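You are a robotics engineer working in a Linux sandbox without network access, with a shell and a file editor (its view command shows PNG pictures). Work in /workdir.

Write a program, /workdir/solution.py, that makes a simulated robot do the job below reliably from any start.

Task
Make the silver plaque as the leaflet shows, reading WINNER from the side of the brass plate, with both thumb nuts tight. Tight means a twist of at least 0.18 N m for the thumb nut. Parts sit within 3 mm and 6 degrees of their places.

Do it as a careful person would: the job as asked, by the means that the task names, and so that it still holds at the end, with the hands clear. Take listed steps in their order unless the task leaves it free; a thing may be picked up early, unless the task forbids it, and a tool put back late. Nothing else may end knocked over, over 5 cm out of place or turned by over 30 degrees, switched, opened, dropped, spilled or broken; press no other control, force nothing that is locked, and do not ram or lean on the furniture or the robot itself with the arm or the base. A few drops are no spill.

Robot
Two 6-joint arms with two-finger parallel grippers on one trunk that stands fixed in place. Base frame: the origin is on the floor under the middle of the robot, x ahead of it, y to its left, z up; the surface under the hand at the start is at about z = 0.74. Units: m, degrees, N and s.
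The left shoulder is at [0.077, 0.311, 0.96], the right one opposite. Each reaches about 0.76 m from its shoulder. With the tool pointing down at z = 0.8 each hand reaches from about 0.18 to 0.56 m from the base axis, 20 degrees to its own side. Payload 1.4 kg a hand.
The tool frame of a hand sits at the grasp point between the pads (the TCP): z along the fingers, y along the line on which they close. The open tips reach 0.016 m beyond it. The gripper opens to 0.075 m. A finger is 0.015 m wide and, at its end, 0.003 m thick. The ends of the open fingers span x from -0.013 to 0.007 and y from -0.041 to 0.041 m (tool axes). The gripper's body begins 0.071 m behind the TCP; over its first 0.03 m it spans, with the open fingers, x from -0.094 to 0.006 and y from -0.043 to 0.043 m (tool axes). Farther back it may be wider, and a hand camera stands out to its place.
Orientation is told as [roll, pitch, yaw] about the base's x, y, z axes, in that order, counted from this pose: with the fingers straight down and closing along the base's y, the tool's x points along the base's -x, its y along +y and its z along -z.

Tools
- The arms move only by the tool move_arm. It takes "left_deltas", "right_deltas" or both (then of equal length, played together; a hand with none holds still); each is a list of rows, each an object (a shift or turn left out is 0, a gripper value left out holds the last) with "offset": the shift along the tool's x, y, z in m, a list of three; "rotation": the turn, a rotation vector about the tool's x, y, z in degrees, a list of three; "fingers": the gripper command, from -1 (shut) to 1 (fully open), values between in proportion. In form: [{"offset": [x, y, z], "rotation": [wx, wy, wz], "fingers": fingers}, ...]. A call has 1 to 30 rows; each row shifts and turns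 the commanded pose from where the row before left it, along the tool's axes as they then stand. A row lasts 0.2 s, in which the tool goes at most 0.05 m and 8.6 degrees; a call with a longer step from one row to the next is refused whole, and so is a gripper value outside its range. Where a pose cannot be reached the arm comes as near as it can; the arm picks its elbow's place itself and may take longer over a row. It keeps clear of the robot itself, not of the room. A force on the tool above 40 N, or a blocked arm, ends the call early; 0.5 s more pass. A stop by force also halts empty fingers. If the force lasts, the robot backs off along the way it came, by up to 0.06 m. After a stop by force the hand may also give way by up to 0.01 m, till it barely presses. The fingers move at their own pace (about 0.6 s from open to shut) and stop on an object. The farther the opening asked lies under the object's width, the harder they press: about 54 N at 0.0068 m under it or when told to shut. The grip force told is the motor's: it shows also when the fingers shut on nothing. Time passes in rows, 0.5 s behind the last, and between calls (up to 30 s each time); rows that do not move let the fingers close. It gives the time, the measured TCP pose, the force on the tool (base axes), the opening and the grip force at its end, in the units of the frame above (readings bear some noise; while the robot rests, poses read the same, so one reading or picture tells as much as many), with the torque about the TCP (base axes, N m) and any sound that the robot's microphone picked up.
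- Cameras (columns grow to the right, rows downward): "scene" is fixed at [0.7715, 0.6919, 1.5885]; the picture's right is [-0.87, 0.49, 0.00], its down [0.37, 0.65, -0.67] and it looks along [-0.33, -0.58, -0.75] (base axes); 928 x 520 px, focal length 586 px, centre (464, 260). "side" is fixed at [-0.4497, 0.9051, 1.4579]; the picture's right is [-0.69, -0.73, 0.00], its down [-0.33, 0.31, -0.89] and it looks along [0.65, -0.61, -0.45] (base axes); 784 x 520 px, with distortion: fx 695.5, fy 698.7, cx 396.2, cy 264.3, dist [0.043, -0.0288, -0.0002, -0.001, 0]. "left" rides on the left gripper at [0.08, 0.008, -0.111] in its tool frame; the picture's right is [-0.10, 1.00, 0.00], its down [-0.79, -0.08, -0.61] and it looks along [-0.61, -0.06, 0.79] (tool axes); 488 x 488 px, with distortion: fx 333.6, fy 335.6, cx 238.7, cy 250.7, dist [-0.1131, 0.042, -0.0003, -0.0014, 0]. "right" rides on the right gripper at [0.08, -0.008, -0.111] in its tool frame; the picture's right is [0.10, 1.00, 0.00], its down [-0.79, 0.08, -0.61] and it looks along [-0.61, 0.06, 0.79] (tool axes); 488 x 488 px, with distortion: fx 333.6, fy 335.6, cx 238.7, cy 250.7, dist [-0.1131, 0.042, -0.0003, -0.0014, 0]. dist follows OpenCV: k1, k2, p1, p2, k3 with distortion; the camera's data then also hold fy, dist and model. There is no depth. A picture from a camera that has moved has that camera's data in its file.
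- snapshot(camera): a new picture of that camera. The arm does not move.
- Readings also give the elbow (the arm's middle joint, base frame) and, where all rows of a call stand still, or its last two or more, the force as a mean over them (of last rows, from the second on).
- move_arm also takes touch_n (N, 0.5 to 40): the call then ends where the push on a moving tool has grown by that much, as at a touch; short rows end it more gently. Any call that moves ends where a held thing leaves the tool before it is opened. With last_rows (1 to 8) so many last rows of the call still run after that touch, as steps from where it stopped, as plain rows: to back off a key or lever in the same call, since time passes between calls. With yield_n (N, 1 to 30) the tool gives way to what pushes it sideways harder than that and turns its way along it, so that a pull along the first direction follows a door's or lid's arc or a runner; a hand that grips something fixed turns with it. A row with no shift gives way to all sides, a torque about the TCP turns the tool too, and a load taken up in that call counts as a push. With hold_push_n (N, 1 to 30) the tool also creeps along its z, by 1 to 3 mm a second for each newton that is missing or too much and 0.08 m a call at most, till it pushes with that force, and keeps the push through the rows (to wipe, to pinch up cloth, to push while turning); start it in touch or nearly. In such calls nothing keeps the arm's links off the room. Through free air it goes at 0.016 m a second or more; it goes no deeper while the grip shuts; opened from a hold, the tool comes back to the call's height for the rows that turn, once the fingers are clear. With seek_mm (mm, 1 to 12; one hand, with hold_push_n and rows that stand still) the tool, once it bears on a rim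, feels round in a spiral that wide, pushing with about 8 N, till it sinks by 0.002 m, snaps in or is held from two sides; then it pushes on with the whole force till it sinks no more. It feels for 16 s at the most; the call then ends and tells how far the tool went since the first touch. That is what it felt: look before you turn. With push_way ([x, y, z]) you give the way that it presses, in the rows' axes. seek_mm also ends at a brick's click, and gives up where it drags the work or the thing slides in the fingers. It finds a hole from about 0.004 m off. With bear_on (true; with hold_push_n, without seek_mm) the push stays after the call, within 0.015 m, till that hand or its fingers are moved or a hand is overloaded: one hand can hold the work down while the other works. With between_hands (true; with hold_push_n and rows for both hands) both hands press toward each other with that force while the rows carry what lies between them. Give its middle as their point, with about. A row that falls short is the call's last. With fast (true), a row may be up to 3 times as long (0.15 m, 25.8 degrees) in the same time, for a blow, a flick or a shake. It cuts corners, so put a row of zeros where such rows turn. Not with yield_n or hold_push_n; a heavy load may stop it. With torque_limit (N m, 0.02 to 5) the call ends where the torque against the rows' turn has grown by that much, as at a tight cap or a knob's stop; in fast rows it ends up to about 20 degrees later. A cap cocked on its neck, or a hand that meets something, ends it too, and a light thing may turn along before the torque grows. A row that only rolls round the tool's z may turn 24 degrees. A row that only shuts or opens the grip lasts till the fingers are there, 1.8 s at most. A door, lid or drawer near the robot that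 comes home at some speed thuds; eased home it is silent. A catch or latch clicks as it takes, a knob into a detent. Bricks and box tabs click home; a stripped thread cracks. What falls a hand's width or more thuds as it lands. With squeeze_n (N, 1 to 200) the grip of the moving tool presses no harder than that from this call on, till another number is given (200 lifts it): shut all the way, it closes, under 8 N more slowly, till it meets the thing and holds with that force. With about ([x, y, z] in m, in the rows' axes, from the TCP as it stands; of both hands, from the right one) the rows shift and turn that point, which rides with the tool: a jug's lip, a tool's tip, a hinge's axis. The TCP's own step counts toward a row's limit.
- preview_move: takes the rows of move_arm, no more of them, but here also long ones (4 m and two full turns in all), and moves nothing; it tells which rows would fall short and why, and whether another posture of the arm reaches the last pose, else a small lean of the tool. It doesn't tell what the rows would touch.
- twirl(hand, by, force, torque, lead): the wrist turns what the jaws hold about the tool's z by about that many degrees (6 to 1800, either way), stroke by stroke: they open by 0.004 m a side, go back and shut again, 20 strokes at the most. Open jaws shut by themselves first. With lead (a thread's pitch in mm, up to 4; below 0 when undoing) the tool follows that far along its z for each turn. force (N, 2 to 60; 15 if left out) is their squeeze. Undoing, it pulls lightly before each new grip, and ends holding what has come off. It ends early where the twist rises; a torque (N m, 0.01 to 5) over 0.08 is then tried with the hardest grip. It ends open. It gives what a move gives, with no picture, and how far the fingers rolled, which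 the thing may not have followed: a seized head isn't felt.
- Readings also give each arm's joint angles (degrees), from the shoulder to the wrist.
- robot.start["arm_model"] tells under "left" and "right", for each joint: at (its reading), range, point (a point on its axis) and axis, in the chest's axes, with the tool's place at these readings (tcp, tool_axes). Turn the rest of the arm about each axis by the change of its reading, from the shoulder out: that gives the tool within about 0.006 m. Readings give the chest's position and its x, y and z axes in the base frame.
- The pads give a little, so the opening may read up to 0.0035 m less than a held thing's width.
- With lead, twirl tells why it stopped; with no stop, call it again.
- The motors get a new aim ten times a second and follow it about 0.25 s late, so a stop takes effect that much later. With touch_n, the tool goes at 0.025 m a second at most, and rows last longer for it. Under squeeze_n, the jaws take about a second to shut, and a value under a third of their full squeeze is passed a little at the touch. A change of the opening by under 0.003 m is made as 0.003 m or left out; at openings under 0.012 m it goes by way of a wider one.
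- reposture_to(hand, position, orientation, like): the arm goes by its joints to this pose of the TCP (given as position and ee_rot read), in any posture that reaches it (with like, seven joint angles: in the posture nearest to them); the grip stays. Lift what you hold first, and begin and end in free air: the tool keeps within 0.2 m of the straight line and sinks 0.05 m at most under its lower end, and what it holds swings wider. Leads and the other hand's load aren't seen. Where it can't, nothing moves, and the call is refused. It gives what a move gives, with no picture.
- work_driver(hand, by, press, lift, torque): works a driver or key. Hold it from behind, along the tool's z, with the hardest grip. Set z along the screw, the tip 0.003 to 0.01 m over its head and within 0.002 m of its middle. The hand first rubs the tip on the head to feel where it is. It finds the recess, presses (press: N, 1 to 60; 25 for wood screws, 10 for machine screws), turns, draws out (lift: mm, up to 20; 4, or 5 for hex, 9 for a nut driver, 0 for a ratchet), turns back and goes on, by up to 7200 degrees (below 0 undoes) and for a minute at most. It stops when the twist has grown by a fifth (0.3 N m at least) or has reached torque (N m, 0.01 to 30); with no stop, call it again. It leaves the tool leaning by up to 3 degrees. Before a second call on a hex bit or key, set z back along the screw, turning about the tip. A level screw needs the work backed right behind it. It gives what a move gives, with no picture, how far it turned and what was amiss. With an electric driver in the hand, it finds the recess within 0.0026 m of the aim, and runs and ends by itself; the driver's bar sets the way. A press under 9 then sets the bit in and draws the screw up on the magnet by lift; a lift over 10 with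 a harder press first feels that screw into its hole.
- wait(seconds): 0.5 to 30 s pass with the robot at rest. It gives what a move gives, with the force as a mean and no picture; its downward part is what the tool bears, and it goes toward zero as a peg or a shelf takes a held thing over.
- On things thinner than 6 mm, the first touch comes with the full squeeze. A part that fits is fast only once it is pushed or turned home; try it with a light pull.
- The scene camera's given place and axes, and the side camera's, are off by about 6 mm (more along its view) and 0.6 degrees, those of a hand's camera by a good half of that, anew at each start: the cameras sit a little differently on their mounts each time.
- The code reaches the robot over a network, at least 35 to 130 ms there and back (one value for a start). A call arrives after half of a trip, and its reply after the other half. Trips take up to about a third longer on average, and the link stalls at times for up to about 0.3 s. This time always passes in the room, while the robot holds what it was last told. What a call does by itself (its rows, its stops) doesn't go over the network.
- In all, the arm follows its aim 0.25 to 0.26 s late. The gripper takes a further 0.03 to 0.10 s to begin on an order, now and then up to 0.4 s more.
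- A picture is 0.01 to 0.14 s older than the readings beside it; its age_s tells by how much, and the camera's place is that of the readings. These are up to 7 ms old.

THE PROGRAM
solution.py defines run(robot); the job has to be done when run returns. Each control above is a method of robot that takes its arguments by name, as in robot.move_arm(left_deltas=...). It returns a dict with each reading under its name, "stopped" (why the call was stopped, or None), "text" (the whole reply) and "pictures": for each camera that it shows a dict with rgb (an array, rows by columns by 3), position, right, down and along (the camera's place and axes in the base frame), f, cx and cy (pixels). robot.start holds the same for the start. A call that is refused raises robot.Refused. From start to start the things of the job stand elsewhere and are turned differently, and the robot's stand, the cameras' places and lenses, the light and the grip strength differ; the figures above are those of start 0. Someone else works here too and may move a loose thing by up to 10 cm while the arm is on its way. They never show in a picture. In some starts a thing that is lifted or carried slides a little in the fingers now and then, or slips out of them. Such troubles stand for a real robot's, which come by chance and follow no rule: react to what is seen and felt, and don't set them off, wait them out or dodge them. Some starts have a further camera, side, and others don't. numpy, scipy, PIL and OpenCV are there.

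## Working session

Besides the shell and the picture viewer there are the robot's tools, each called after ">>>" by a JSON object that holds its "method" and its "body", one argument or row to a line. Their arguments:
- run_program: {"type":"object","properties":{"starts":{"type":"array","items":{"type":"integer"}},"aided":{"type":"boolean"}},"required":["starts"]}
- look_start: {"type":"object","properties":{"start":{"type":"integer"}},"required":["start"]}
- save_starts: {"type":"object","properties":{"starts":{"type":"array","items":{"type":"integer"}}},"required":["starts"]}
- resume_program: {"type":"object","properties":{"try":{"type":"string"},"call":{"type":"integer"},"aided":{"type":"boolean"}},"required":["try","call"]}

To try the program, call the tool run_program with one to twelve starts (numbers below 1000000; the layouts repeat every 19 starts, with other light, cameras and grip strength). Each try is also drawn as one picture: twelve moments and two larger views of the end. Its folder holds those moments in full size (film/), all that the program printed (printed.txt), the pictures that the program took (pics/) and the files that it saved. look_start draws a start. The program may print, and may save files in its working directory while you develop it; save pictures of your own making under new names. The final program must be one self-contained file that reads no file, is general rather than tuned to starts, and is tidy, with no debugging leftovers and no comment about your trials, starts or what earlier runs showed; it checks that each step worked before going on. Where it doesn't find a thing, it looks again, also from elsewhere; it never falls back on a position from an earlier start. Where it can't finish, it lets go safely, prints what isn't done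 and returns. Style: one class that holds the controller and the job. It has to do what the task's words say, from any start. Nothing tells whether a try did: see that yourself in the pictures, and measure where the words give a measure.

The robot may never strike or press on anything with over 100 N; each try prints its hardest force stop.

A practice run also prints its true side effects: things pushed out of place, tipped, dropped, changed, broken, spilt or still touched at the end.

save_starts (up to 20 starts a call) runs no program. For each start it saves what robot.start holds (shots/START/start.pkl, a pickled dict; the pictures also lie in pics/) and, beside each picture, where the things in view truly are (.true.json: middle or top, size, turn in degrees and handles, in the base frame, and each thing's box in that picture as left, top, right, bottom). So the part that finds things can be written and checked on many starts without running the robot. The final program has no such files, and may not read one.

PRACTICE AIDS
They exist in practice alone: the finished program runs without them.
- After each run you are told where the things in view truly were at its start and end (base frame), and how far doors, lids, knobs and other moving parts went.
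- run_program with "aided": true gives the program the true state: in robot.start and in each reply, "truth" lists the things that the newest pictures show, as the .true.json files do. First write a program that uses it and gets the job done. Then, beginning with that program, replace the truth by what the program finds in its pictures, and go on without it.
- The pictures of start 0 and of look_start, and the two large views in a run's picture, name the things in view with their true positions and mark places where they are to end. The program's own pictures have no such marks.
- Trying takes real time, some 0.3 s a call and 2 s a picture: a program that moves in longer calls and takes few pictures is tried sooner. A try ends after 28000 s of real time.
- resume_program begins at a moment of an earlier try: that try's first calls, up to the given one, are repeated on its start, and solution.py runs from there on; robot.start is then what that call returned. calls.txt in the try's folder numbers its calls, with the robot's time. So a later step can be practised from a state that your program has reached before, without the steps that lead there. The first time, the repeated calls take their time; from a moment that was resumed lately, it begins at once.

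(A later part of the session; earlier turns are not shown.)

```bash
cd /workdir; cat src/e_find.py src/g_hold.py
```

```text
    # --------------------------------------------------------- finding parts

    def loose(self, *kinds):
        """The tiles and nuts that lie about."""
        return [name for name, thing in self.things.items()
                if thing.parent is None and thing.kind in (kinds or (*STROKES, 'nut'))]

    def middle(self, name):
        return carry(self.where(name), self.things[name].model.middle)[0]

    def ground(self, points):
        """The height of what a small part would lie on at these points."""
        planes = self.planes([name for name in self.things if name in ('mat', 'rest', *BIG)])
        heights = np.arange(TABLE - 0.0005, TABLE + 0.06, MM)
        probes = np.ones((len(points), len(heights), 4))
        probes[..., :2], probes[..., 2] = np.array(points)[:, None, :2], heights
        inside = (np.einsum('nzk,hpk->nzhp', probes, planes).max(3) < 0).any(2)
        return np.where(inside, heights + 0.0005, TABLE).max(1)

    def likeness(self, view, poses):
        """How much tiles at these poses in the camera's frame look like each sign."""
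        patches = lookup(view.layers[INK], self.project(view, carry(poses, TILE_GRID)))
        patches = unit(patches - patches.mean(-1, keepdims=True))
        return patches @ np.array([MODELS[kind].pattern for kind in STROKES]).T

    def lay(self, view, pixel, shape, turns, anchor):
        """Poses for a part that rests in each of these turns and shows its anchor point at the pixel."""
        height = TABLE + 0.009
        for _ in range(2):
            height = self.ground(self.back_project(view, pixel, height + 0.015))[0]
        offsets = turns[:, :3, :3] @ anchor
        heights = height + offsets[:, 2] - carry(turns, shape.points)[..., 2].min(1)
        poses = turns.copy()
        poses[:, :3, 3] = self.back_project(view, np.tile(pixel, (len(turns), 1)), heights[:, None]) - offsets
        return poses

    @staticmethod
    def resting_doubt(pose, sideways, yaw):
        """A part that lies flat is sure in height and tilt; one that leans is not."""
        flat = abs(pose[2, 2]) > 0.9999
        return spread([sideways, sideways, 0.5 if flat else 4], [0.5 if flat else 7] * 2 + [yaw])

    def best_fit(self, view, guesses, sideways, yaw):
        """The best of some (kind, pose, bonus) guesses after fitting, as (score, kind, pose, doubt)."""
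        camera, blockers = self.where(view.camera), self.blockers(view)
        best = (0, None, None, None)
        for kind, pose, bonus in guesses:
            doubt = self.resting_doubt(pose, sideways, yaw)
            result = self.fit(view, MODELS[kind], inv(camera) @ pose, turned(doubt, pose), blockers)
            if result is None or result.count < 25:
                continue
            score = result.share + bonus - 0.003 * result.strain
            if kind in STROKES:
                score = (score + self.likeness(view, result.pose)[list(STROKES).index(kind)]) / 2
            if score > best[0]:
                best = score, kind, camera @ result.pose, self.resting_doubt(pose, 10, 10)
        return best

    def identify_tile(self, view, pixels):
        """Matches the outline of a blue patch, then the sign on it."""
        ways = circle(1) / np.linalg.norm(circle(1)[0])
        extent = (pixels @ ways.T).max(0) + 0.4
        centre = extent @ ways / 8
        shape = MODELS['L']
        poses = self.lay(view, centre, shape, TILE_TURNS, np.array([0, 0, 16 * MM]))
        seen = inv(self.where(view.camera)) @ poses
        corners = self.project(view, carry(seen, shape.points[1::2]))
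        misfit = np.abs((corners @ ways.T).max(1) - extent).mean(1) / (extent - ways @ centre).mean()
        bonus = np.where(tilt_of(poses) < 1, 0, -0.06)
        facing = (seen[:, :3, 2] * unit(seen[:, :3, 3])).sum(1) < -0.25
        chosen = np.argsort(np.where(facing, misfit - bonus, np.inf))[:40]
        nudges = np.array([shift(x, y) for x, y in product((-1.3, 0, 1.3), repeat=2)])
        likeness = self.likeness(view, seen[chosen, None] @ nudges) + bonus[chosen, None, None]
        guesses = []
        for k, nudge, sign in zip(*np.unravel_index(np.argsort(-likeness, None)[:80], likeness.shape)):
            kind, pose = list(STROKES)[sign], poses[chosen[k]] @ nudges[nudge]
            if likeness[k, nudge, sign] > max(0.4, likeness.max() - 0.2) and not any(
                    kind == other and bonus[chosen[k]] == extra and abs(pose[:3, 0] @ known[:3, 0]) > 0.9
                    for other, known, extra in guesses):
                guesses.append((kind, pose, bonus[chosen[k]]))
        return self.best_fit(view, guesses[:6], 2, 6)

    def identify_nut(self, view, pixels):
        """Tries a nut standing, then on its head and on its side."""
        poses = self.lay(view, pixels.mean(0), MODELS['nut'], NUT_TURNS, np.array([0, 0, 14 * MM]))
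        guesses = [('nut', pose, 0 if abs(pose[2, 2]) > 0.99 else -0.05) for pose in poses]
        best = self.best_fit(view, guesses[:2], 4, 8)
        return best if best[0] > 0.85 else max(best, self.best_fit(view, guesses[2:], 4, 8), key=lambda b: b[0])

    def patches(self, view, mask):
        """The pixels of those patches of a mask that could be a small part in the open."""
        _, labels, stats, centres = cv2.connectedComponentsWithStats(np.uint8(mask))
        pieces = [k for k in np.argsort(-stats[:, 4]) if k and stats[k, 4] >= 5]
        camera, blockers = self.where(view.camera), self.blockers(view)
        screens = np.concatenate([blockers[0], self.planes(['leaflet'], view.camera)])
        while pieces:
            point = self.back_project(view, centres[pieces[0]], TABLE + 0.025)
            scale = view.lens[0, 0] * MM / np.linalg.norm(point - camera[:3, 3])
            group, centre = pieces[:1], centres[pieces[0]]
            for _ in range(2):
                group = pieces[:1] + [k for k in pieces[1:] if np.linalg.norm(centres[k] - centre) < 17 * scale]
                centre = (stats[group, :2].min(0) + (stats[group, :2] + stats[group, 2:4]).max(0)) / 2
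            pieces = [k for k in pieces if k not in group]
            size = (stats[group, :2] + stats[group, 2:4]).max(0) - stats[group, :2].min(0)
            x, y, _ = carry(inv(self.where('bench')), point)[0] / MM
            if scale > 0.6 and 18 < size.max() / scale < 58 and stats[group, 4].sum() > 60 * scale ** 2 \
                    and abs(x) < 540 and -150 < y < 460 and not self.hidden(carry(inv(camera), point), screens)[0]:
                yield np.argwhere(np.isin(labels, group))[:, ::-1]

    def discover(self, view, known):
        """Adds the tiles and nuts that the picture shows besides the known things."""
        r, g, b = np.moveaxis(cv2.GaussianBlur(view.rgb, (0, 0), 0.8), 2, 0)
        free = np.ones(r.shape, np.uint8)
        for name in known:
            self.blank_out(view, free, name)
        blue = (b - (r + g) / 2 > 0.36 * (b + 10)) & (b > 1.2 * g)
        brass = (g - b - 0.5 * np.abs(r - g) > 0.27 * (g + 10)) & (r > 0.7 * g)
        for mask, identify in ((blue, self.identify_tile), (brass, self.identify_nut)):
            for pixels in list(self.patches(view, mask & (free > 0)))[:8]:
                score, kind, pose, doubt = identify(view, pixels)
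                self.trial = score, kind, pose, pixels.mean(0)
                if score < 0.68:
                    continue
                middle = carry(pose, MODELS[kind].middle)[0]
                for name in self.loose():
                    if name not in known and np.linalg.norm(self.middle(name) - middle) < 0.022:
                        self.forget(name)
                self.found += 1
                name = f'{kind} {self.found}'
                self.add(name, kind, None, pose, doubt)
                if self.track(view, name):
                    self.blank_out(view, free, name)
                    known.append(name)
                else:
                    self.forget(name)

    def blank_out(self, view, mask, name):
        """Clears a mask where the thing shows blue or brass."""
        thing = self.things[name]
        patches = [thing.model.points] if hasattr(thing.model, 'middle') else []
        if name == 'base':
            patches = [cloud(oblong(124, 30, y=-47), 0, 1)] + [cloud(circle(6, x), 0, 30) for x in (-STUD, STUD)]
        for points in patches:
            points = carry(inv(self.where(view.camera)) @ self.where(name), points)
            if points[:, 2].min() > 0.02:
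                hull = cv2.convexHull(np.int32(self.project(view, points).round()))
                cv2.fillConvexPoly(mask, hull, 0)
                cv2.polylines(mask, [hull], True, 0, 3)

    def snapshot(self, hand):
        picture = self.robot.snapshot(camera=hand)['pictures'][hand]
        view = self.make_view(hand, picture)
        self.fade_slack(hand)
        return view

    def doubt(self, name):
        """How far a thing may have been nudged without notice, along its parent's axes."""
        if self.root(name):
            return spread(4, 7)
        if name in BIG:
            return spread([4, 4, 1.5], [1, 0.3, 1])
        if name in self.fitted('nut'):
            return spread([0.1, 0.1, 2], [0.5, 0.5, 0])
        return self.resting_doubt(self.where(name), 5, 12)

    def study(self, view, search=True):
        """Tracks all that the picture shows; tells for each thing in sight whether it is there."""
        if self.arms[view.hand].opening > OPEN - 0.6:
            self.track(view, f'{view.hand} jaws')
        small = [name for name, thing in self.things.items() if hasattr(thing.model, 'middle')]
        camera = self.where(view.camera)[:3, 3]
        names = [name for name in BIG if name in self.things]
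        names += [name for name in small if np.linalg.norm(self.middle(name) - camera) < 0.45]
        sights = {name: self.track(view, name) for name in names}
        missing = [name for name in names if sights[name] is False]
        if missing and not any(sights[name] for name in names if self.root(name) != view.hand):
            slots = self.arms[view.hand].slots
            self.cov[slots, slots][-6:, -6:] += np.diag(3 * SLACK) ** 2
            sights.update({name: self.track(view, name) for name in missing})
        for name in missing:
            if not sights[name] and (name in BIG or np.linalg.norm(self.middle(name) - camera) < 0.3):
                sights[name] = self.track(view, name, self.doubt(name))
        if search:
            gone = [name for name in self.loose() if sights.get(name) is False]
            self.discover(view, [name for name in ['base', *small] if name not in gone])
        return sights

    def look(self, hand, search=False):
        return self.study(self.snapshot(hand), search)

    # --------------------------------------------------------------- planning

    def reach_costs(self, poses, choices):
        """How awkward each grasp of a thing is, by hand and by pose of the thing."""
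        tools = poses[:, None] @ choices.poses
        costs = np.full((2, *tools.shape[:2]), np.inf)
        downward = tools[..., 2, 2] < -0.6
        for k, hand in enumerate(HANDS):
            costs[k, downward] = self.postures(hand, tools[downward])[1]
        return costs + choices.costs / 2

    def room(self, hand, tool, width, ignore):
        """The cost of a grasp for what stands near it, and the opening that suits it."""
        if not np.isfinite(self.postures(hand, np.array([shift(z=HOVER) @ tool, tool @ shift(z=-HOVER)]))[1]).all():
            return np.inf, OPEN
        ignore = [*ignore, *(name for name in self.things if self.root(name))]
        options = []
        for side in (8.5, 6, 4, 2.5):
            clear = self.clearance(hand, [shift(z=3) @ tool], width + 2 * side, ignore, load=False)[0]
            options.append((5 * np.exp(-min(clear, side) / 2) - 0.01 * side if clear > 0.5 else np.inf,
                            width + 2 * side))
            if clear > side:
                break
        return min(options)

    def plan(self, name, goals, spots=(), choices=None, hands=HANDS):
        """The first move of the cheapest way to bring a thing to one of the goals, or None.

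        The thing may be set down at spots on the way, to be taken anew or by the other hand.
        """
        choices = choices or self.things[name].model.grasps
        poses = np.array([self.where(name), *goals, *spots])
        ends = slice(1, 1 + len(goals))
        costs = self.reach_costs(poses, choices)
        costs[[hand not in hands for hand in HANDS]] = np.inf
        costs[:, ends, ~choices.fitting] = np.inf
        useful = np.flatnonzero(np.isfinite(costs).any((0, 1)))
        costs = np.float32(np.concatenate(costs[..., useful], 1))
        ignore = [name, *(other for other, thing in self.things.items() if (thing.parent, thing.kind) == (name, 'nut'))]
        openings = {}
        for _ in range(400 * bool(len(useful))):
            ahead = np.full(len(poses), np.inf, np.float32)
            ahead[ends] = 0
            for _ in range(4 if len(spots) else 1):
                onward = (costs + ahead[:, None]).min(0)
                ahead[ends.stop:] = REGRASP + (costs[ends.stop:] + onward).min(1, initial=np.inf)
            onward = (costs + ahead[:, None]).min(0)
            total = (costs[0] + onward).min()
            if not np.isfinite(total):
                break
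            way = [(0, (costs[0] + onward).argmin())]
            for _ in range(5):
                place = (costs[:, way[-1][1]] + ahead).argmin()
                way.append((place, way[-1][1]))
                if place < ends.stop:
                    break
                way.append((place, (costs[place] + onward).argmin()))
            fresh = [case for case in way if case not in openings]
            for place, column in fresh:
                hand, k = HANDS[column // len(useful)], useful[column % len(useful)]
                tool = poses[place] @ choices.poses[k]
                cost, openings[place, column] = self.room(hand, tool, choices.widths[k], ignore)
                costs[place, column] += cost
            if not fresh:
                place, column = way[1]
                k = useful[column % len(useful)]
                return SimpleNamespace(hand=HANDS[column // len(useful)], grasp=choices.poses[k], cost=total,
                                       width=choices.widths[k], place=place - 1, final=place < ends.stop,
                                       opening=openings[way[0]], release=openings[way[1]])
        return None

    def free_spots(self, name):
        """Poses on the bench in which a small part could be set down."""
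        shape = self.things[name].model
        grid = np.array([(x, y, 10, 1 / MM) for x in range(-330, 331, 30) for y in range(-75, 196, 30)]) * MM
        others = [other for other in self.things if other not in (name, 'mat') and not self.root(other)]
        planes = self.planes(others, 'bench')
        room = np.min([(planes @ (grid + [0, 0, z * MM, 0]).T).max(1).min(0) for z in (0, 15)], 0)
        turns = [turn('z', yaw) @ rest for rest in shape.rests for yaw in range(0, 360, 45)]
        turns = [shift(z=-carry(pose, shape.points)[:, 2].min() / MM) @ pose for pose in turns]
        return np.array([shift(x / MM, y / MM) @ pose for x, y, _, _ in grid[room > 0.038] for pose in turns])

    # --------------------------------------------------------------- handling

    def gripping(self, hand, width):
        """Whether the fingers press on something of about that width."""
        return abs(self.arms[hand].opening - width + 1) < 3.5 and self.state[f'{hand}_finger_force'] > 5

    def grip(self, name, moves, squeeze):
        """Shuts the hands on a thing; False if it is no longer there or is not caught."""
        def tools(back):
            return {move.hand: self.where(name) @ move.grasp @ shift(z=-back) for move in moves}

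        openings = {move.hand: move.opening for move in moves}
        self.park(*[hand for hand in HANDS if hand not in openings])
        for hand in openings:
            self.anchor(hand, self.arms[hand].aim)
        self.travel(tools(HOVER), openings)
        for _ in range(3):
            if not any([self.look(hand).get(name) for hand in openings]) or name not in self.things:
                return False
            if all(np.linalg.norm(gap(self.where(hand), pose)[:2]) < 5 * MM for hand, pose in tools(HOVER).items()):
                break
            self.glide(tools(HOVER))
        if self.glide(tools(0)) and self.settle(tools(0), 1.5):
            self.fingers(dict.fromkeys(openings, 0), squeeze_n=squeeze)
            if all(self.gripping(move.hand, move.width) for move in moves):
                return True
        self.let_go(openings)
        self.loosen(name, spread([2, 2, 0.2], [0.3, 0.3, 2]))
        return False

    def let_go(self, openings):
        """Takes the strain off the hands, opens them and draws them back along their fingers."""
        for hand in openings:
            self.arms[hand].weight, self.arms[hand].trim = 0, np.zeros(2)
        self.play({hand: [self.arms[hand].q] for hand in openings})
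        self.fingers(openings, squeeze_n=200)
        self.glide({hand: self.where(hand) @ shift(z=-HOVER) for hand in openings}, 8)

    def caught(self, name, move):
        """The tool's pose on a thing that the fingers have centred and squared between them."""
        x, _, z = gap(move.grasp, self.relative(name, move.hand)[0])[:3] / MM
        return move.grasp @ shift(x, 0, z)

    def take(self, name, move):
        """Picks a thing up; from then on it rides on the hand."""
        if not self.grip(name, [move], self.things[name].model.squeeze):
            return False
        arm, thing = self.arms[move.hand], self.things[name]
        thing.origin = self.where(name)
        self.attach(name, move.hand, spread([0.7, 0.5, 0.5], [0.7, 1, 0.7]), inv(self.caught(name, move)))
        arm.weight, arm.width, arm.release = thing.model.weight, move.width, move.opening
        return self.bring(name, shift(z=HOVER) @ self.where(name))

    def holder(self, name, pose):
        """The hand that holds a thing, with the tool's pose that gives the thing this pose."""
        thing = self.things[name]
        return {thing.parent: pose @ inv(thing.local)}

    def bring(self, name, pose, pace=6, **options):
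        """Moves a held thing straight to a pose; False if the arm was stopped or the thing has left it."""
        hand = self.things[name].parent
        return self.glide(self.holder(name, pose), pace, **options) and self.gripping(hand, self.arms[hand].width)

    def convey(self, name, pose):
        """Takes a held thing round all obstacles to hover over a pose; False if it does not arrive in the hand."""
        hand = self.things[name].parent
        return self.travel(self.holder(name, shift(z=HOVER) @ pose)) and self.gripping(hand, self.arms[hand].width)

    def leave(self, name, parent, opening, sigma):
        """Lets go of a held thing where it is."""
        hand = self.things[name].parent
        self.attach(name, parent, sigma)
        self.let_go({hand: opening})
        return self.look(hand).get(name)
```

```bash
cd /workdir; cat src/f_move.py
```

```text
    # ---------------------------------------------------------------- motion

    def call(self, control, **arguments):
        """Runs one of the robot's controls and takes in its readings."""
        self.state = getattr(self.robot, control)(**arguments)
        for hand in HANDS:
            self.take_readings(hand)
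        return self.state

    def play(self, paths, openings=None, **options):
        """Sends joint aims, a list for each hand, as rows; False if the robot stopped early."""
        openings = openings or {}
        poses = {hand: [self.chain(hand, q)[0] for q in (self.arms[hand].aim, *path)] for hand, path in paths.items()}
        rows = {hand: [] for hand in paths}
        aims = {hand: [] for hand in paths}
        for k in range(max(map(len, paths.values()))):
            ends = {hand: [poses[hand][min(j, len(poses[hand]) - 1)] for j in (k, k + 1)] for hand in paths}
            gaps = {hand: gap(*ends[hand]) for hand in paths}
            parts = 1 + int(max(max(np.linalg.norm(six[:3]) / 0.049, np.linalg.norm(six[3:]) / (8.5 * DEG))
                                for six in gaps.values()) / (3 if options.get('fast') else 1))
            for hand, part in product(paths, range(parts)):
                six = gap(step(gaps[hand] * part / parts), step(gaps[hand] * (part + 1) / parts))
                row = {'offset': six[:3].tolist(), 'rotation': (six[3:] / DEG).tolist()}
                if hand in openings:
                    row['fingers'] = float(np.clip(2 * openings[hand] / OPEN - 1, -1, 1))
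                rows[hand].append(row)
                aims[hand].append(paths[hand][min(k, len(paths[hand]) - 1)])
        for first in range(0, len(next(iter(rows.values()))), 30):
            for hand in paths:
                self.arms[hand].aim = aims[hand][first:first + 30][-1]
            reply = self.call('move_arm', **{f'{hand}_deltas': rows[hand][first:first + 30] for hand in paths},
                              **options)
            if reply['stopped']:
                for hand in paths:
                    self.anchor(hand, self.arms[hand].q)
                return False
        for hand in paths:
            self.arms[hand].aim = paths[hand][-1]
        return True

    def anchor(self, hand, q):
        """Tells the robot its aim outright: after a stop it is unknown, and over many rows it drifts."""
        self.arms[hand].aim = q.copy()
        pose = self.chain(hand, q)[0] @ DOWN
        with suppress(self.robot.Refused):
            self.call('reposture_to', hand=hand, position=pose[:3, 3].tolist(), like=np.insert(q / DEG, 2, 0).tolist(),
                      orientation=Rotation.from_matrix(pose[:3, :3]).as_euler('xyz', degrees=True).tolist())

    def give(self, hand, q, press):
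        """How far the joints yield to the load, and to pressing down with that force."""
        pose, axes, points = self.chain(hand, q)
        return np.cross(axes, pose[:3, 3] - points)[:, 2] * (self.arms[hand].weight - press) / STIFFNESS

    def lead(self, hand, path, press):
        """Aims that run ahead of a joint path by as much as load and friction hold each joint back."""
        arm = self.arms[hand]
        changes = np.diff([arm.q, *path], axis=0)
        return [self.bounded(hand, q + self.give(hand, q, force) + arm.lag * np.tanh(change / (0.02 * DEG)))
                for q, change, force in zip(path, changes, np.broadcast_to(press, len(path)))]

    def follow(self, paths, openings=None, press=0, **options):
        """Goes along joint paths; an empty hand learns from its arrival how much the joints lag."""
        starts = {hand: self.arms[hand].q for hand in paths}
        done = self.play({hand: self.lead(hand, path, press) for hand, path in paths.items()}, openings, **options)
        for hand, path in paths.items():
            arm = self.arms[hand]
            recent = path[-1] - [starts[hand], *path][max(0, len(path) - 3)]
            lag = (arm.aim - arm.q) * np.sign(recent)
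            telling = (np.abs(recent) > 0.6 * DEG) & (lag > 0) & (lag < 2.5 * LAG)
            if done and not (arm.weight or np.any(press) or options):
                arm.lag = np.where(telling, arm.lag + 0.1 * (lag - arm.lag), arm.lag)
        return done

    def sweep(self, ways, **options):
        """Takes the tools through lists of true poses, one pose a row."""
        paths = {}
        for hand, poses in ways.items():
            arm = self.arms[hand]
            push = np.tanh((self.angles(hand, poses[-1], arm.push) - arm.q) / (0.1 * DEG))
            paths[hand] = [self.angles(hand, shift(*arm.trim) @ pose, push) for pose in poses]
        return self.follow(paths, **options)

    def glide(self, targets, pace=6, **options):
        """Moves the tools straight to true poses, by pace millimetres a row at most."""
        gaps = {hand: gap(self.where(hand), target) for hand, target in targets.items()}
        count = 2 + int(max(np.linalg.norm(six * [1, 1, 1, 0.12, 0.12, 0.12]) for six in gaps.values()) / (pace * MM))
        return self.sweep({hand: [self.where(hand) @ step(six * k / count) for k in range(1, count + 1)]
                           for hand, six in gaps.items()}, **options)

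    def nudge(self, shifts):
        """Shifts the tools sideways (tool axes) by the wrists alone, which go in finer steps than the arms."""
        paths = {}
        for hand, wanted in shifts.items():
            arm = self.arms[hand]
            change = np.zeros(6)
            change[3:5] = np.linalg.lstsq(self.tool(hand)[1][:2, 3:5], wanted[:2], rcond=0.2)[0]
            stuck = np.maximum(0.7 * arm.lag - (arm.aim - arm.q) * np.sign(change), 0)
            paths[hand] = [self.bounded(hand, arm.aim + 0.9 * change + stuck * np.tanh(change / (0.15 * DEG)))]
        return self.play(paths)

    def settle(self, targets, tolerance):
        """Corrects the tools' positions to a tolerance in millimetres; False if one stays far off."""
        for tries_left in range(5, -1, -1):
            misses = {hand: gap(self.where(hand), target)[:3] for hand, target in targets.items()}
            coarse = [hand for hand, miss in misses.items() if abs(miss[2]) > 2.5 * MM or np.hypot(*miss[:2]) > 5 * MM]
            fine = {hand: miss for hand, miss in misses.items() if np.hypot(*miss[:2]) > tolerance * MM}
            if not tries_left or not (coarse or fine):
                return max(map(np.linalg.norm, misses.values())) < 4.5 * MM
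            if not (self.glide({hand: targets[hand] for hand in coarse}) if coarse else self.nudge(fine)):
                return False

    def land(self, targets, heights):
        """Lowers the tools gently from heights (mm) above their targets, and trims later moves by what they miss."""
        done = self.glide({hand: shift(z=heights[hand]) @ target for hand, target in targets.items()}, 4) \
            and self.glide(targets, 4, press=0.3)
        for hand, target in targets.items():
            arm = self.arms[hand]
            miss = (self.where(hand) - target)[:3, 3] / MM
            self.say('   land', hand[0], heights[hand], 'miss', miss, 'trim', arm.trim)
            arm.trim = np.clip(arm.trim - 0.7 * miss[:2] * bool(heights[hand]), -6, 6)
        return done

    def sink(self, targets, heights):
        """Lands held holes on the studs, and circles those that stay up on the tips."""
        if not self.land(targets, heights):
            return False
        ways = {hand: [offset @ target for offset in SPIRAL] for hand, target in targets.items()
                if heights[hand] and (self.where(hand) - target)[2, 3] > 4 * MM}
        return not ways or self.sweep(ways, press=0.4)

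    def fingers(self, openings, **options):
        return self.play({hand: [self.arms[hand].aim] for hand in openings}, openings, **options)

    def held(self, hand):
        return [name for name, thing in self.things.items()
                if thing.parent == hand and hasattr(thing.model, 'points')]

    def clearance(self, hand, poses, opening, ignore=(), load=True):
        """The least distance (mm) of the hand and its load from all else, for each tool pose."""
        fingers = FINGER_POINTS + [0, opening / 2 * MM, 0]
        points = np.vstack([fingers, fingers * [1, -1, 1], PALM_POINTS] + [
            carry(self.things[name].local, self.things[name].model.points) for name in self.held(hand) if load])
        margins = np.zeros(len(points))
        margins[2 * len(fingers):][:len(PALM_POINTS)] = 8 * MM
        planes = self.planes([name for name in self.things if self.root(name) != hand and name not in ignore])
        least = []
        for pose in poses:
            near = planes[(planes @ pose[:, 3]).max(1) < 0.25] @ pose
            distances = (near[..., :3] @ points.T + near[..., 3:]).max(1) - margins
            least.append(distances.min(initial=0.1) / MM)
        return np.array(least)

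    def hoist(self, hand, q, height):
        """The posture with the arm swung up at the shoulder until the tool is at that height."""
        q = q.copy()
        for _ in range(40):
            if self.actual(hand, q)[0][2, 3] >= height:
                break
            q = self.bounded(hand, q + np.array([0, -1, 0, 0.6, 0, 0]) * DEG)
        return q

    def route(self, hand, goal, opening):
        """A joint path to the goal: the lowest one that keeps clear, else the clearest."""
        start = self.arms[hand].q
        best = (-np.inf, None)
        for height in (0, 0.82, 0.85, 0.88, 0.93, 1.0):
            corners = [start, self.hoist(hand, start, height), self.hoist(hand, goal, height), goal]
            path = []
            for a, b in zip(corners, corners[1:]):
                count = int(np.ceil(np.abs((b - a) * [1.9, 1.9, 1.6, 1, 1, 1]).max() / (6.5 * DEG)))
                path += [a + (b - a) * k / count for k in range(1, count + 1)]
            path = path or [goal]
            poses = [self.actual(hand, q)[0] for q in (start, *path)]
            clear = self.clearance(hand, poses, opening)
            away = [np.linalg.norm(poses[end][:3, 3] - np.array(poses)[:, :3, 3], axis=1) / MM for end in (0, -1)]
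            needed = np.minimum(26, np.minimum(clear[0] + 0.3 * away[0], clear[-1] + 0.3 * away[1]) - 4)
            margin = (clear - needed).min()
            if margin > best[0]:
                best = margin, path
            if margin >= 0:
                break
        return best[1]

    def travel(self, targets, openings=None):
        """Takes the tools round all obstacles to true poses."""
        paths = {}
        for hand, target in targets.items():
            opening = max(self.arms[hand].opening, (openings or {}).get(hand, 0))
            path = self.route(hand, self.angles(hand, target), opening)
            before = [self.arms[hand].q, *path][-2]
            paths[hand] = path[:-1] + [before + (path[-1] - before) * share for share in (0.6, 0.88, 1)]
        return self.follow(paths, openings)

    def park(self, *hands):
        targets = {hand: shift(270, 450 * self.arms[hand].side, 950) @ DOWN for hand in hands}
        targets = {hand: pose for hand, pose in targets.items()
                   if np.linalg.norm(gap(self.where(hand), pose)[:3]) > 0.04}
        if targets:
            self.travel(targets)

    def vantage(self, hand, point, distance, facing=(0, 0, 1), yaw=None, tilt=None):
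        """A tool pose that shows the point from about that distance (m), with its cost."""
        count = 1500
        angles = self.random.uniform([-140, -40, -35], [140, 45, 35], (count, 3))
        poses = np.array([turn('z', z) @ turn('y', -y) @ turn('x', x) @ DOWN for z, y, x in angles])
        cameras = poses @ self.things[f'{hand} camera'].local
        rays = np.c_[self.random.uniform([-0.2, -0.4], [0.2, -0.12], (count, 2)), np.ones(count)]
        rays = unit((cameras[:, :3, :3] @ rays[..., None])[..., 0])
        ranges = distance * self.random.uniform(1, 1.7, count)
        poses[:, :3, 3] = point - rays * ranges[:, None] - cameras[:, :3, 3]
        q, cost = self.postures(hand, poses)
        cost = cost + 2 * ranges / distance - 4 * np.minimum(-rays @ facing, 0.9) \
            + 0.4 * np.abs(q - self.arms[hand].q).max(1)
        for wanted, angle in zip((yaw, tilt), angles.T):
            cost += 0 if wanted is None else np.abs(angle - wanted) / 15
        for k in np.argsort(cost)[:150]:
            if np.isfinite(cost[k]) and self.clearance(hand, poses[k:k + 1], OPEN)[0] > 24:
                return poses[k], cost[k]
        return None, np.inf

    def inspect(self, point, distance, hands=HANDS):
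        """Looks at a point with the hand that does it best; gives the view, or None."""
        options = {hand: self.vantage(hand, point, distance) for hand in hands}
        hand = min(options, key=lambda name: options[name][1])
        if options[hand][0] is None:
            return None
        self.park(HANDS[hand == 'left'])
        self.travel({hand: options[hand][0]}, {hand: OPEN})
        view = self.snapshot(hand)
        view.sights = self.study(view)
        return view

    # ----------------------------------------------------------------- survey

    def on_bench(self, x, y, z=0):
        """A point in the base frame, from millimetres along the row and away from the rest's middle."""
        return (self.where('bench') @ shift(x, y, z))[:3, 3]

    def find_bench(self, views):
        """Places the work's furniture by the red strip; False if the pictures do not show it."""
        points = []
        for view in views:
            r, g, b = np.moveaxis(cv2.GaussianBlur(view.rgb, (0, 0), 1), 2, 0)
            count, labels, stats, _ = cv2.connectedComponentsWithStats(np.uint8((r > 2 * g) & (r > 1.8 * b) & (r > 50)))
            if count > 1 and stats[1:, 4].max() > 1200:
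                pieces = 1 + np.flatnonzero(stats[1:, 4] > 0.3 * stats[1:, 4].max())
                points.append(self.back_project(view, np.argwhere(np.isin(labels, pieces))[:, ::-1], TABLE + 0.029))
        if not points:
            return False
        x = np.mean([np.median(cloud_[:, 0]) for cloud_ in points])
        low, high = np.percentile(np.vstack(points)[:, 1], [1, 99])
        if high - low < 0.28:
            return False
        self.add('bench', 'camera', None, shift(x / MM - 43, (low + high) / 2 / MM, TABLE / MM + 9) @ turn('z', -90),
                 spread([15, 15, 0.1], [0.02, 0.02, 1]))
        for name, y, z in (('rest', 0, 0), ('mat', 0, 0), ('leaflet', 0, 0),
                           ('window', -45, 12), ('backing', 43, 12), ('base', HOME, 24)):
            self.add(name, 'base 0' if name == 'base' else name, 'bench', shift(0, y, z),
                     spread([2, 2, 0.15], [0.1, 0.03, 0.5]) * (name in BIG))
        return True

    def calibrate(self):
        """Finds the work, and learns the arms' errors from the strips as seen in different postures."""
        for x, y in ((350, 190), (420, 150), (300, 260)):
            self.travel({hand: shift(x, y * self.arms[hand].side, 970) @ DOWN for hand in HANDS},
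                        dict.fromkeys(HANDS, OPEN))
            shots = [(self.snapshot(hand), self.state, self.arms[hand].aim) for hand in HANDS]
            if self.find_bench([shot[0] for shot in shots]):
                break
        else:
            return False
        prior = self.cov.copy()
        for view, _, _ in shots:
            self.study(view, search=False)
        for hand, other in (HANDS, HANDS[::-1]):
            side = self.arms[hand].side
            self.park(other)
            for along, distance, yaw, tilt in ((150, 0.24, 75, -10), (120, 0.2, 0, 30), (140, 0.19, -75, 0)):
                pose, _ = self.vantage(hand, self.on_bench(-side * along, 20, 20), distance, yaw=yaw * side, tilt=tilt)
                if pose is not None:
                    self.travel({hand: pose})
                    shots.append((self.snapshot(hand), self.state, self.arms[hand].aim))
                    self.study(shots[-1][0], search=False)
        now = self.state, {hand: self.arms[hand].aim for hand in HANDS}
        for _ in range(2):
            size = len(prior)
            self.cov[:size, :size] = prior
            for view, self.state, self.arms[view.hand].aim in shots:
                self.take_readings(view.hand)
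                self.fade_slack(view.hand)
                self.study(view, search=False)
        self.state = now[0]
        for hand in HANDS:
            self.arms[hand].aim = now[1][hand]
            self.take_readings(hand)
        return True

    def survey(self):
        """Looks over both sides of the mat for the tiles and nuts."""
        for hand in HANDS:
            for y in (-10, 130, 250):
                self.inspect(self.on_bench(-310 * self.arms[hand].side, y, 10), 0.26, [hand])
        self.say(self.loose())
        return bool(self.loose())

    def find(self, kind, place):
        """The loose part of that kind nearest to a place; if none is known, looks until one is, or gives None."""
        last = None if self.loose(kind) else self.missed.pop(kind, None)
        spots = [self.on_bench(x, y, 10) for x in (-420, -280, -100, 100, 280, 420) for y in (-40, 110, 270)]
        spots.sort(key=lambda spot: np.linalg.norm(spot - (place if last is None else last)))
        views = [(spot, 0.2) for spot in spots]
        for spot, distance in views if last is None else [(last, 0.25), (last, 0.17), *views]:
            if self.loose(kind):
                break
            self.say('search', kind, spot / MM)
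            self.inspect(spot, distance)
        return min(self.loose(kind), key=lambda name: np.linalg.norm(self.middle(name) - place), default=None)

    def relocate(self, name):
        """Looks at both ends of a long thing, allowing ever more for its having moved; True once both are seen."""
        for reach in (8, 20, 45):
            seen = 0
            for hand in HANDS:
                end = self.where(name) @ shift(-150 * self.arms[hand].side)
                view = self.inspect(end[:3, 3], 0.22 + 2 * reach * MM, [hand])
                if view is not None:
                    seen += bool(view.sights[name]
                                 or self.track(view, name, spread([reach, reach, 6], [5, 2, reach / 3])))
            self.say('relocate', name, reach, seen)
            if seen == 2:
                return True
        return False
```

```bash
cd /workdir; cat src/h_job.py
```

```text
    # ------------------------------------------------- the base and the strips

    def take_up(self, name, goal, handles):
        """Grips a long thing near both ends, so that it can be brought to a pose on the bench."""
        moves = [self.plan(name, [self.where('bench') @ goal], (), handles[-self.arms[hand].side], [hand])
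                 for hand in HANDS]
        if None in moves or not self.grip(name, moves, 50):
            return False
        self.burden, self.things[name].origin = name, self.things[name].local
        for move in moves:
            arm = self.arms[move.hand]
            arm.weight, arm.width, arm.release = self.things[name].model.weight / 2, move.width, move.release
            self.holds[move.hand] = self.relative(name, move.hand)[0] if name == 'base' else self.caught(name, move)
        return True

    def bearers(self, pose):
        """The tools' poses that give the thing in both hands this pose on the bench."""
        return {hand: self.where('bench') @ pose @ hold for hand, hold in self.holds.items()}

    def reckon(self, name):
        """Places the thing that both hands hold by where they are; False if one has lost it."""
        marks = np.eye(3) * 20 * MM
        own = np.vstack([carry(hold, marks) for hold in self.holds.values()])
        seen = np.vstack([carry(self.relative('bench', hand)[0], marks) for hand in self.holds])
        pose = np.eye(4)
        pose[:3, :3] = Rotation.align_vectors(seen - seen.mean(0), own - own.mean(0))[0].as_matrix()
        pose[:3, 3] = seen.mean(0) - pose[:3, :3] @ own.mean(0)
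        self.attach(name, 'bench', spread(1, [1.5, 0.3, 0.3]), pose)
        return all(self.gripping(hand, self.arms[hand].width) for hand in self.holds)

    def bear(self, name, pose, pace=6, **options):
        """Moves a thing with both hands to a pose on the bench."""
        done = self.glide(self.bearers(pose), pace, **options)
        return self.reckon(name) and done

    def heave(self, name, pose):
        """Bears a thing through the air, changing the weight that the hands allow for until it is truly there."""
        for _ in range(5):
            if not self.bear(name, pose):
                return False
            sags = {hand: (tool - self.where(hand))[2, 3] / MM for hand, tool in self.bearers(pose).items()}
            if max(map(abs, sags.values())) < 3.5:
                return True
            for hand, sag in sags.items():
                self.arms[hand].weight = np.clip(self.arms[hand].weight + 0.17 * sag, 0, 9)
        return max(sags.values()) < 6

    def ferry(self, name, goal, height):
        """Lifts the thing that both hands hold to that height, and carries it to above the goal."""
        start, end = level(self.things[name].local, height), level(goal, height)
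        return all(self.heave(name, start @ step(gap(start, end) * share))
                   for share in ((0, 0.5, 1) if name == 'base' else (0, 1)))

    def turn_back(self, name):
        """After a mishap, takes a strip back while a hand still has it, or lowers the base where it is."""
        thing = self.things[name]
        empty = [hand for hand in HANDS if not self.gripping(hand, self.arms[hand].width)]
        self.say('TURN BACK', name, empty)
        for hand in empty:
            self.arms[hand].weight = 0
            self.fingers({hand: self.arms[hand].release})
        if name == 'base':
            way = [level(thing.local, 30)]
        else:
            way = [level(thing.local, 72), level(thing.origin, 72), thing.origin] * (len(empty) < 2)
        for pose in way:
            self.bear(name, pose)

    def set_down(self, name):
        """Lowers the thing that both hands hold till it rests, and lets go; tells whether it is then seen."""
        load = np.mean([arm.weight for arm in self.arms.values()])
        self.glide({hand: self.where(hand) for hand in HANDS}, press=np.array([0.4, 0.9]) * load + 0.3)
        self.reckon(name)
        self.loosen(name, spread([1, 1, 1.5], [0.5, 0.3, 0.3]))
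        self.holds = {}
        self.let_go({hand: self.arms[hand].release for hand in HANDS})
        return all([self.look(hand).get(name) for hand in HANDS]) or self.relocate(name)

    def move_to(self, name, goal, height):
        """One try at carrying a long thing, at that height, to a pose on the bench."""
        nuts = self.fitted('nut') if name == 'base' else []
        if not self.take_up(name, goal, NUT_HANDLES if nuts else self.things[name].model.handles):
            self.relocate(name)
            return False
        for hand, hold in self.holds.items() if nuts else ():
            stud = shift(-self.arms[hand].side * STUD)
            self.holds[hand] = stud @ turn('z', -1) @ inv(stud) @ hold
        if not (self.ferry(name, goal, height) and self.bear(name, shift(z=1.5) @ goal, 4)):
            self.turn_back(name)
        seen = self.set_down(name)
        self.say('moved', name, gap(goal, self.things[name].local) / spread(1, 1))
        return seen and (np.abs(gap(goal, self.things[name].local)) < spread([12, 9, 4], 3)).all()

    def holes(self, name):
        """Where a strip's holes are from the feet of their studs (mm), left and right."""
        ends = np.array([(-STUD, 0, 0), (STUD, 0, 0)])
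        return carry(self.relative('base', name)[0], ends * MM) / MM - ends

    def over_studs(self, holes):
        """The pose on the bench of a strip whose holes are there."""
        holes = np.broadcast_to(holes, (2, 3))
        _, swing, slope = (holes[1] - holes[0]) / (2 * STUD) / DEG
        return self.things['base'].local @ shift(*holes.mean(0)) @ turn('z', swing) @ turn('y', -slope)

    def watch(self, name):
        """Looks at a held thing, which may have slid in the fingers and nudged the base; False if it is not seen."""
        self.loosen(name, spread(0.3, [0.15, 0.4, 0.15]))
        self.loosen('base', spread([0.4, 0.4, 0.05], [0.05, 0.02, 0.1]))
        seen = any([self.look(hand).get(name) for hand in self.holds or [self.root(name)]])
        self.holds = {hand: self.relative(name, hand)[0] for hand in self.holds}
        seen or self.say('unseen in hand', name)
        return seen

    def thread(self, name, height):
        """Tries a held strip on the studs until both holes have dropped on, and lowers it."""
        for _ in range(16):
            if not self.watch(name):
                return False
            holes = self.holes(name)
            self.say('holes', holes.ravel())
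            low, off = holes[:, 2] < 26, np.linalg.norm(holes[:, :2], axis=1) > 3
            on = low & ~off
            if on.all() and holes[:, 2].max() < 23.5:
                return self.bear(name, self.over_studs([0, 0, height + 1]), 4)
            if (low & off).any():
                holes[~on, 2] = 36
                self.bear(name, self.over_studs(holes))
            done = self.sink(self.bearers(self.over_studs([0, 0, 17 if on.all() else 20])), dict(zip(HANDS, 14 * ~on)))
            if not (self.reckon(name) and done):
                return False
        return False

    def fit_strip(self, name):
        """One try at putting a strip over the studs; once there, it counts as a part of the base."""
        count = STRIPS.index(name)
        base = self.things['base']
        goal = base.local @ shift(z=count * STRIP)
        if np.abs(self.holes(name) - [0, 0, count * STRIP]).max() > 3:
            if not self.take_up(name, goal, self.things[name].model.handles):
                self.relocate(name)
                return False
            if not (self.ferry(name, goal, base.local[2, 3] / MM + 38) and self.thread(name, count * STRIP)):
                self.turn_back(name)
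            seen = self.set_down(name)
            self.say('seated', self.holes(name).ravel())
            if not seen or np.abs(self.holes(name) - [0, 0, count * STRIP]).max() > 3:
                return False
        self.forget(name)
        base.kind = f'base {count + 1}'
        base.model = MODELS[base.kind]
        return True

    # ----------------------------------------------------- the nuts and tiles

    def fitted(self, *kinds):
        return [name for name, thing in self.things.items() if thing.parent == 'base' and thing.kind in kinds]

    def occupant(self, x):
        """The part that is fitted at that place along the base, if any."""
        return next((name for name in self.fitted('nut', *STROKES) if abs(self.things[name].local[0, 3] / MM - x) < 15),
                    None)

    def fetch(self, name, goals):
        """Brings a small part to hover over one of the goals on the base; gives the last move, or None."""
        for _ in range(6):
            self.square_up(name)
            move = self.plan(name, self.where('base') @ goals)
            if move is None or move.cost > REGRASP + 2:
                spots = self.free_spots(name)
                move = self.plan(name, self.where('base') @ goals, self.where('bench') @ spots)
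            self.say('fetch', name, self.middle(name) / MM, 'tilt %.0f' % tilt_of(self.where(name)), move and (move.hand, bool(move.final), round(float(move.cost), 1), move.opening))
            if move is None or not self.take(name, move):
                return None
            parent, move.goal = ('base', goals[move.place]) if move.final else ('bench', spots[move.place - len(goals)])
            if not self.convey(name, self.where(parent) @ move.goal):
                return None
            self.watch(name)
            if move.final:
                return move
            if not (self.bring(name, self.where('bench') @ shift(z=0.5) @ move.goal, 4, press=0.5)
                    and self.leave(name, None, move.release, spread([2, 2, 0.7], [2, 2, 4]))):
                return None
        return None

    def square_up(self, name):
        """A nut looks alike all round: turns its frame so that its y lies level."""
        thing = self.things[name]
        if thing.kind == 'nut':
            up = self.where(name)[2, :3]
            self.attach(name, None, spread(2, 3), thing.local @ turn('z', np.arctan2(-up[1], -up[0]) / DEG))

    def recover(self, name):
        """After a failed try, puts the part back if it is still held, and forgets it so that it is sought afresh."""
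        hand = self.root(name)
        self.say('RECOVER', name, hand, hand and self.arms[hand].opening)
        if hand and self.gripping(hand, self.arms[hand].width):
            origin = self.things[name].origin
            if self.bring(name, shift(z=HOVER) @ self.where(name)) and self.convey(name, origin):
                self.bring(name, shift(z=0.5) @ origin, 4, press=0.5)
        self.missed[self.things[name].kind] = self.middle(name)
        self.forget(name)
        if hand:
            self.let_go({hand: self.arms[hand].release})

    def fit_part(self, kind, x, fit):
        """One try at finding a part and fitting it at that place along the base."""
        if not self.occupant(x):
            name = self.find(kind, (self.where('base') @ shift(x))[:3, 3])
            if name and not fit(name, x):
                self.recover(name)
        return bool(self.occupant(x))

    def fit_nut(self, hand, x):
        """One try at having a tight nut on the stud at x."""
        return self.fit_part('nut', x, self.place_nut) and self.screw(self.occupant(x), hand)

    def place_nut(self, name, x):
        """Sets a nut on the stud at x, where it drops to the start of the thread."""
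        move = self.fetch(name, np.array([shift(x, 0, 2 * STRIP) @ turn('z', yaw) for yaw in range(0, 360, 30)]))
        for _ in range(16 * bool(move)):
            if not (self.sink(self.holder(name, self.where('base') @ shift(z=5) @ move.goal), {move.hand: 13})
                    and self.gripping(move.hand, move.width)):
                return False
            self.watch(name)
            miss = gap(move.goal, self.relative('base', name)[0])[:3] / MM
            self.say('nut', miss)
            if miss[2] < 10.3 and np.hypot(*miss[:2]) < 3:
                self.attach(name, 'base', spread([0.3, 0.3, 1], [0.5, 0.5, 0]), shift(z=miss[2]) @ move.goal)
                self.let_go({move.hand: 46})
                return True
            if miss[2] < 10.3:
                self.bring(name, shift(z=18 - miss[2]) @ self.where(name))
        return False

    def stroke(self, name, hand):
        """The longest clockwise sweep round a nut that the arm can make, from flats to flats, as poses on the nut."""
        poses = np.array([shift(z=NUT_GRIP - 1) @ grip_pose(-yaw, 0) for yaw in np.arange(0, 720, 7.5)])
        costs = self.postures(hand, self.where(name) @ poses[::4])[1]
        best = max(np.split(np.arange(len(costs)), np.flatnonzero(costs > 1.9)), key=len)[1:9]
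        return poses[4 * best[0]:4 * best[-1] + 1]

    def see_nut(self, name, hand):
        """Looks at a nut on its stud, by which the base may have been dragged a little."""
        self.loosen('base', spread([2, 2, 0.05], [0.05, 0.02, 0.6]))
        self.loosen(name, spread([0.05, 0.05, 0.7], [0.2, 0.2, 0]))
        return self.look(hand).get(name) and tilt_of(self.things[name].local) < 12

    def screw(self, name, hand):
        """Runs a nut down its stud in strokes and tightens it; forgets the nut if it is not there."""
        poses = self.stroke(name, hand)
        self.park(HANDS[hand == 'left'])
        self.anchor(hand, self.arms[hand].aim)
        self.travel({hand: shift(z=HOVER) @ self.where(name) @ poses[0]}, {hand: 52})
        if not (self.see_nut(name, hand) or self.see_nut(name, hand)):
            self.relocate('base')
            self.recover(name)
            return False
        self.glide({hand: self.where(name) @ poses[0]})
        free, tight = True, False
        for _ in range(28):
            height = self.things[name].local[2, 3] / MM - 2 * STRIP
            self.settle({hand: self.where(name) @ poses[0]}, 2)
            tight = not free and height < 3 and self.tighten(name, hand)
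            if tight:
                break
            self.fingers({hand: 0}, squeeze_n=30)
            nut = self.where(name)
            free = self.sweep({hand: nut @ poses[self.nearest(hand, nut @ poses) + 1:]}, press=1, torque_limit=0.2)
            here = self.nearest(hand, nut @ poses)
            arm = self.arms[hand]; note = ((arm.aim - arm.q)[5] / DEG, self.state[f'{hand}_torque'][2] * 10, *gap(nut @ poses[here], self.where(hand))[:3] / MM, arm.opening)
            self.fingers({hand: 52}, squeeze_n=200)
            self.sweep({hand: nut @ poses[np.linspace(here, 0, 2 + here // 3).round().astype(int)[1:]]}, fast=True)
            seen = self.see_nut(name, hand) or self.see_nut(name, hand)
            self.say('stroke', here, len(poses), np.array(note), seen, 'nut', gap(np.eye(4), self.things[name].local)[:3] / MM, 'base', (gap(np.eye(4), self.things['base'].local) / spread(1, 1))[[0, 1, 5]])
            if not seen:
                break
            free = free and self.things[name].local[2, 3] / MM - 2 * STRIP < height - 0.15
        self.let_go({hand: 52})
        return tight

    def nearest(self, hand, poses):
        """Which of the poses is turned most like the tool."""
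        return np.argmin([np.linalg.norm(gap(self.where(hand), pose)[3:]) for pose in poses])

    def tighten(self, name, hand):
        """Twists a nut on in small steps with the hardest grip; True once it resists enough."""
        self.anchor(hand, self.arms[hand].aim)
        self.fingers({hand: 0}, squeeze_n=200)
        nut, hold, twists = self.where(name), self.relative(name, hand)[0], [0]
        for count in range(1, 25):
            if not (self.gripping(hand, 27) and self.sweep({hand: [nut @ turn('z', -1.2 * count) @ hold]}, press=1)):
                break
            twists.append(self.state[f'{hand}_torque'][2])
            arm = self.arms[hand]; self.say('   twist %.2f' % twists[-1], 'wind %.1f turned %.1f' % ((arm.q - arm.aim)[5] / DEG, gap(nut @ hold, self.where(hand))[5] / DEG), self.state[f'{hand}_contact_force'], round(arm.opening, 1), self.state[f'{hand}_finger_force'])
            if twists[-1] > TWIST or (count > 4 and max(twists[-3:]) < max(0.4 * TWIST, max(twists) - 0.1)):
                break
        return max(twists) > 0.85 * TWIST

    def place_tile(self, name, x):
        """Dips a tile's lowest corner into the window at x, slides it into the window's corner, and rights it there."""
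        yaws = (0, 180) if self.things[name].kind in ('I', 'N', 'star') else (0,)
        move = self.fetch(name, np.array([shift(x, 0, STRIP) @ turn('z', yaw) for yaw in yaws]))
        if move is None:
            return False
        hand, side = move.hand, -self.arms[move.hand].side

        def dipped(inset, height, lean=7):
            pose = shift(x + side * (13 - inset), inset - 15, 2 * STRIP + height) @ turn('y', side * lean) \
                @ turn('x', lean) @ shift(-13 * side, 15) @ turn('z', yaws[move.place])
            return self.holder(name, self.where('base') @ pose)

        def miss():
            return gap(move.goal, self.relative('base', name)[0]) / spread(1, 1)

        for _ in range(10):
            if not (self.land(dipped(3.5, -4), {hand: 11})
                    and self.sweep({hand: [dipped(*row[:3])[hand] for row in SLIDE]}, press=SLIDE[:, 3])
                    and self.gripping(hand, move.width)):
                return False
            self.watch(name)
            self.say('tile', miss())
            if miss()[2] < 4.5 and np.abs(miss()[:2]).max() < 4:
                break
            self.bring(name, shift(z=6) @ self.where(name))
        else:
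            return False
        seen = self.leave(name, 'base', move.release, spread([0.7, 0.7, 2], [3, 3, 1]))
        self.say('tile in', seen, miss())
        if seen and (np.abs(miss()) < [2.5, 2.5, 2.5, 4.5, 4.5, 4.5]).all():
            self.attach(name, 'base', spread([0.3, 0.3, 0.2], [0.3, 0.3, 0.7]), move.goal)
        else:
            self.attach(name, None, spread(1, 2))
        return seen

    # ---------------------------------------------------------------- the job

    def review(self):
        """Looks the plaque over, and gives up the tiles that are not seen in their windows; True if all are."""
        unseen = set(self.fitted(*STROKES))
        for x in (-70, 70, 0, -110, 110):
            if any(abs(self.things[name].local[0, 3] / MM - x) < 80 for name in unseen):
                view = self.inspect((self.where('base') @ shift(x, 0, 25))[:3, 3], 0.2)
                unseen -= {name for name in unseen if view and view.sights.get(name)
                           and abs(self.things[name].local[2, 3] / MM - STRIP) < 2.5}
        self.say('review', unseen)
        for name in unseen:
            self.recover(name)
        return not unseen

    def steps(self):
        """The job as (what it does, one try at it), in the leaflet's order."""
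        tiles = [(f'fitting {kind} in window {window + 1}',
                  partial(self.fit_part, kind, (window - 3.5) * PITCH, self.place_tile))
                 for window, kind in TILES.items()]
        return [
            ('finding the work', self.calibrate),
            ('finding the small parts', self.survey),
            ('moving the backing aside',
             lambda: self.move_to('backing', self.things['window'].local @ shift(0, -4, STRIP), 36)),
            ('lifting the base onto the rest', partial(self.move_to, 'base', shift(0, FAR, 34), 50)),
            *((f'fitting the {name} strip', partial(self.fit_strip, name)) for name in STRIPS),
            ('bringing the base forward', partial(self.move_to, 'base', shift(0, NEAR, 34), 50)),
            *((f'tightening the {hand} nut', partial(self.fit_nut, hand, end * STUD))
              for end, hand in zip(ENDS, HANDS)),
            *tiles,
            ('checking the tiles', lambda: all(action() for _, action in tiles) and self.review()),
            ('putting the plaque back in its place', partial(self.move_to, 'base', shift(0, HOME, 24), 50)),
            ('seeing all tiles in their windows', lambda: self.review() and len(self.fitted(*STROKES)) == len(TILES))]

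    def empty_hands(self):
        """Puts down whatever is still held."""
        if self.holds:
            self.turn_back(self.burden)
            self.set_down(self.burden)
        for hand in HANDS:
            for name in self.held(hand):
                self.recover(name)
            if self.state[f'{hand}_finger_force'] > 5:
                self.let_go({hand: 52})

    def attempt(self, action):
        """Runs one try at a step; a fault in it counts as a failed try, and leaves the hands empty."""
        try:
            return action()
        except Exception as fault:
            print(f'A try broke off: {fault!r}')
            self.say('RECOVER fault', __import__('traceback').format_exc())
            with suppress(Exception):
                self.empty_hands()
            return False

    def make(self):
        """Does the job, clears the hands, and tells what is left undone."""
        steps = self.steps()
        while steps and any(self.attempt(steps[0][1]) for _ in range(TRIES)):
            self.check(steps[0][0])
            steps.pop(0)
        self.attempt(lambda: self.park(*HANDS))
        print('Not done: ' + '; '.join(title for title, _ in steps) if steps else 'The plaque is finished.')


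def run(robot):
    PlaqueMaker(robot).make()
```

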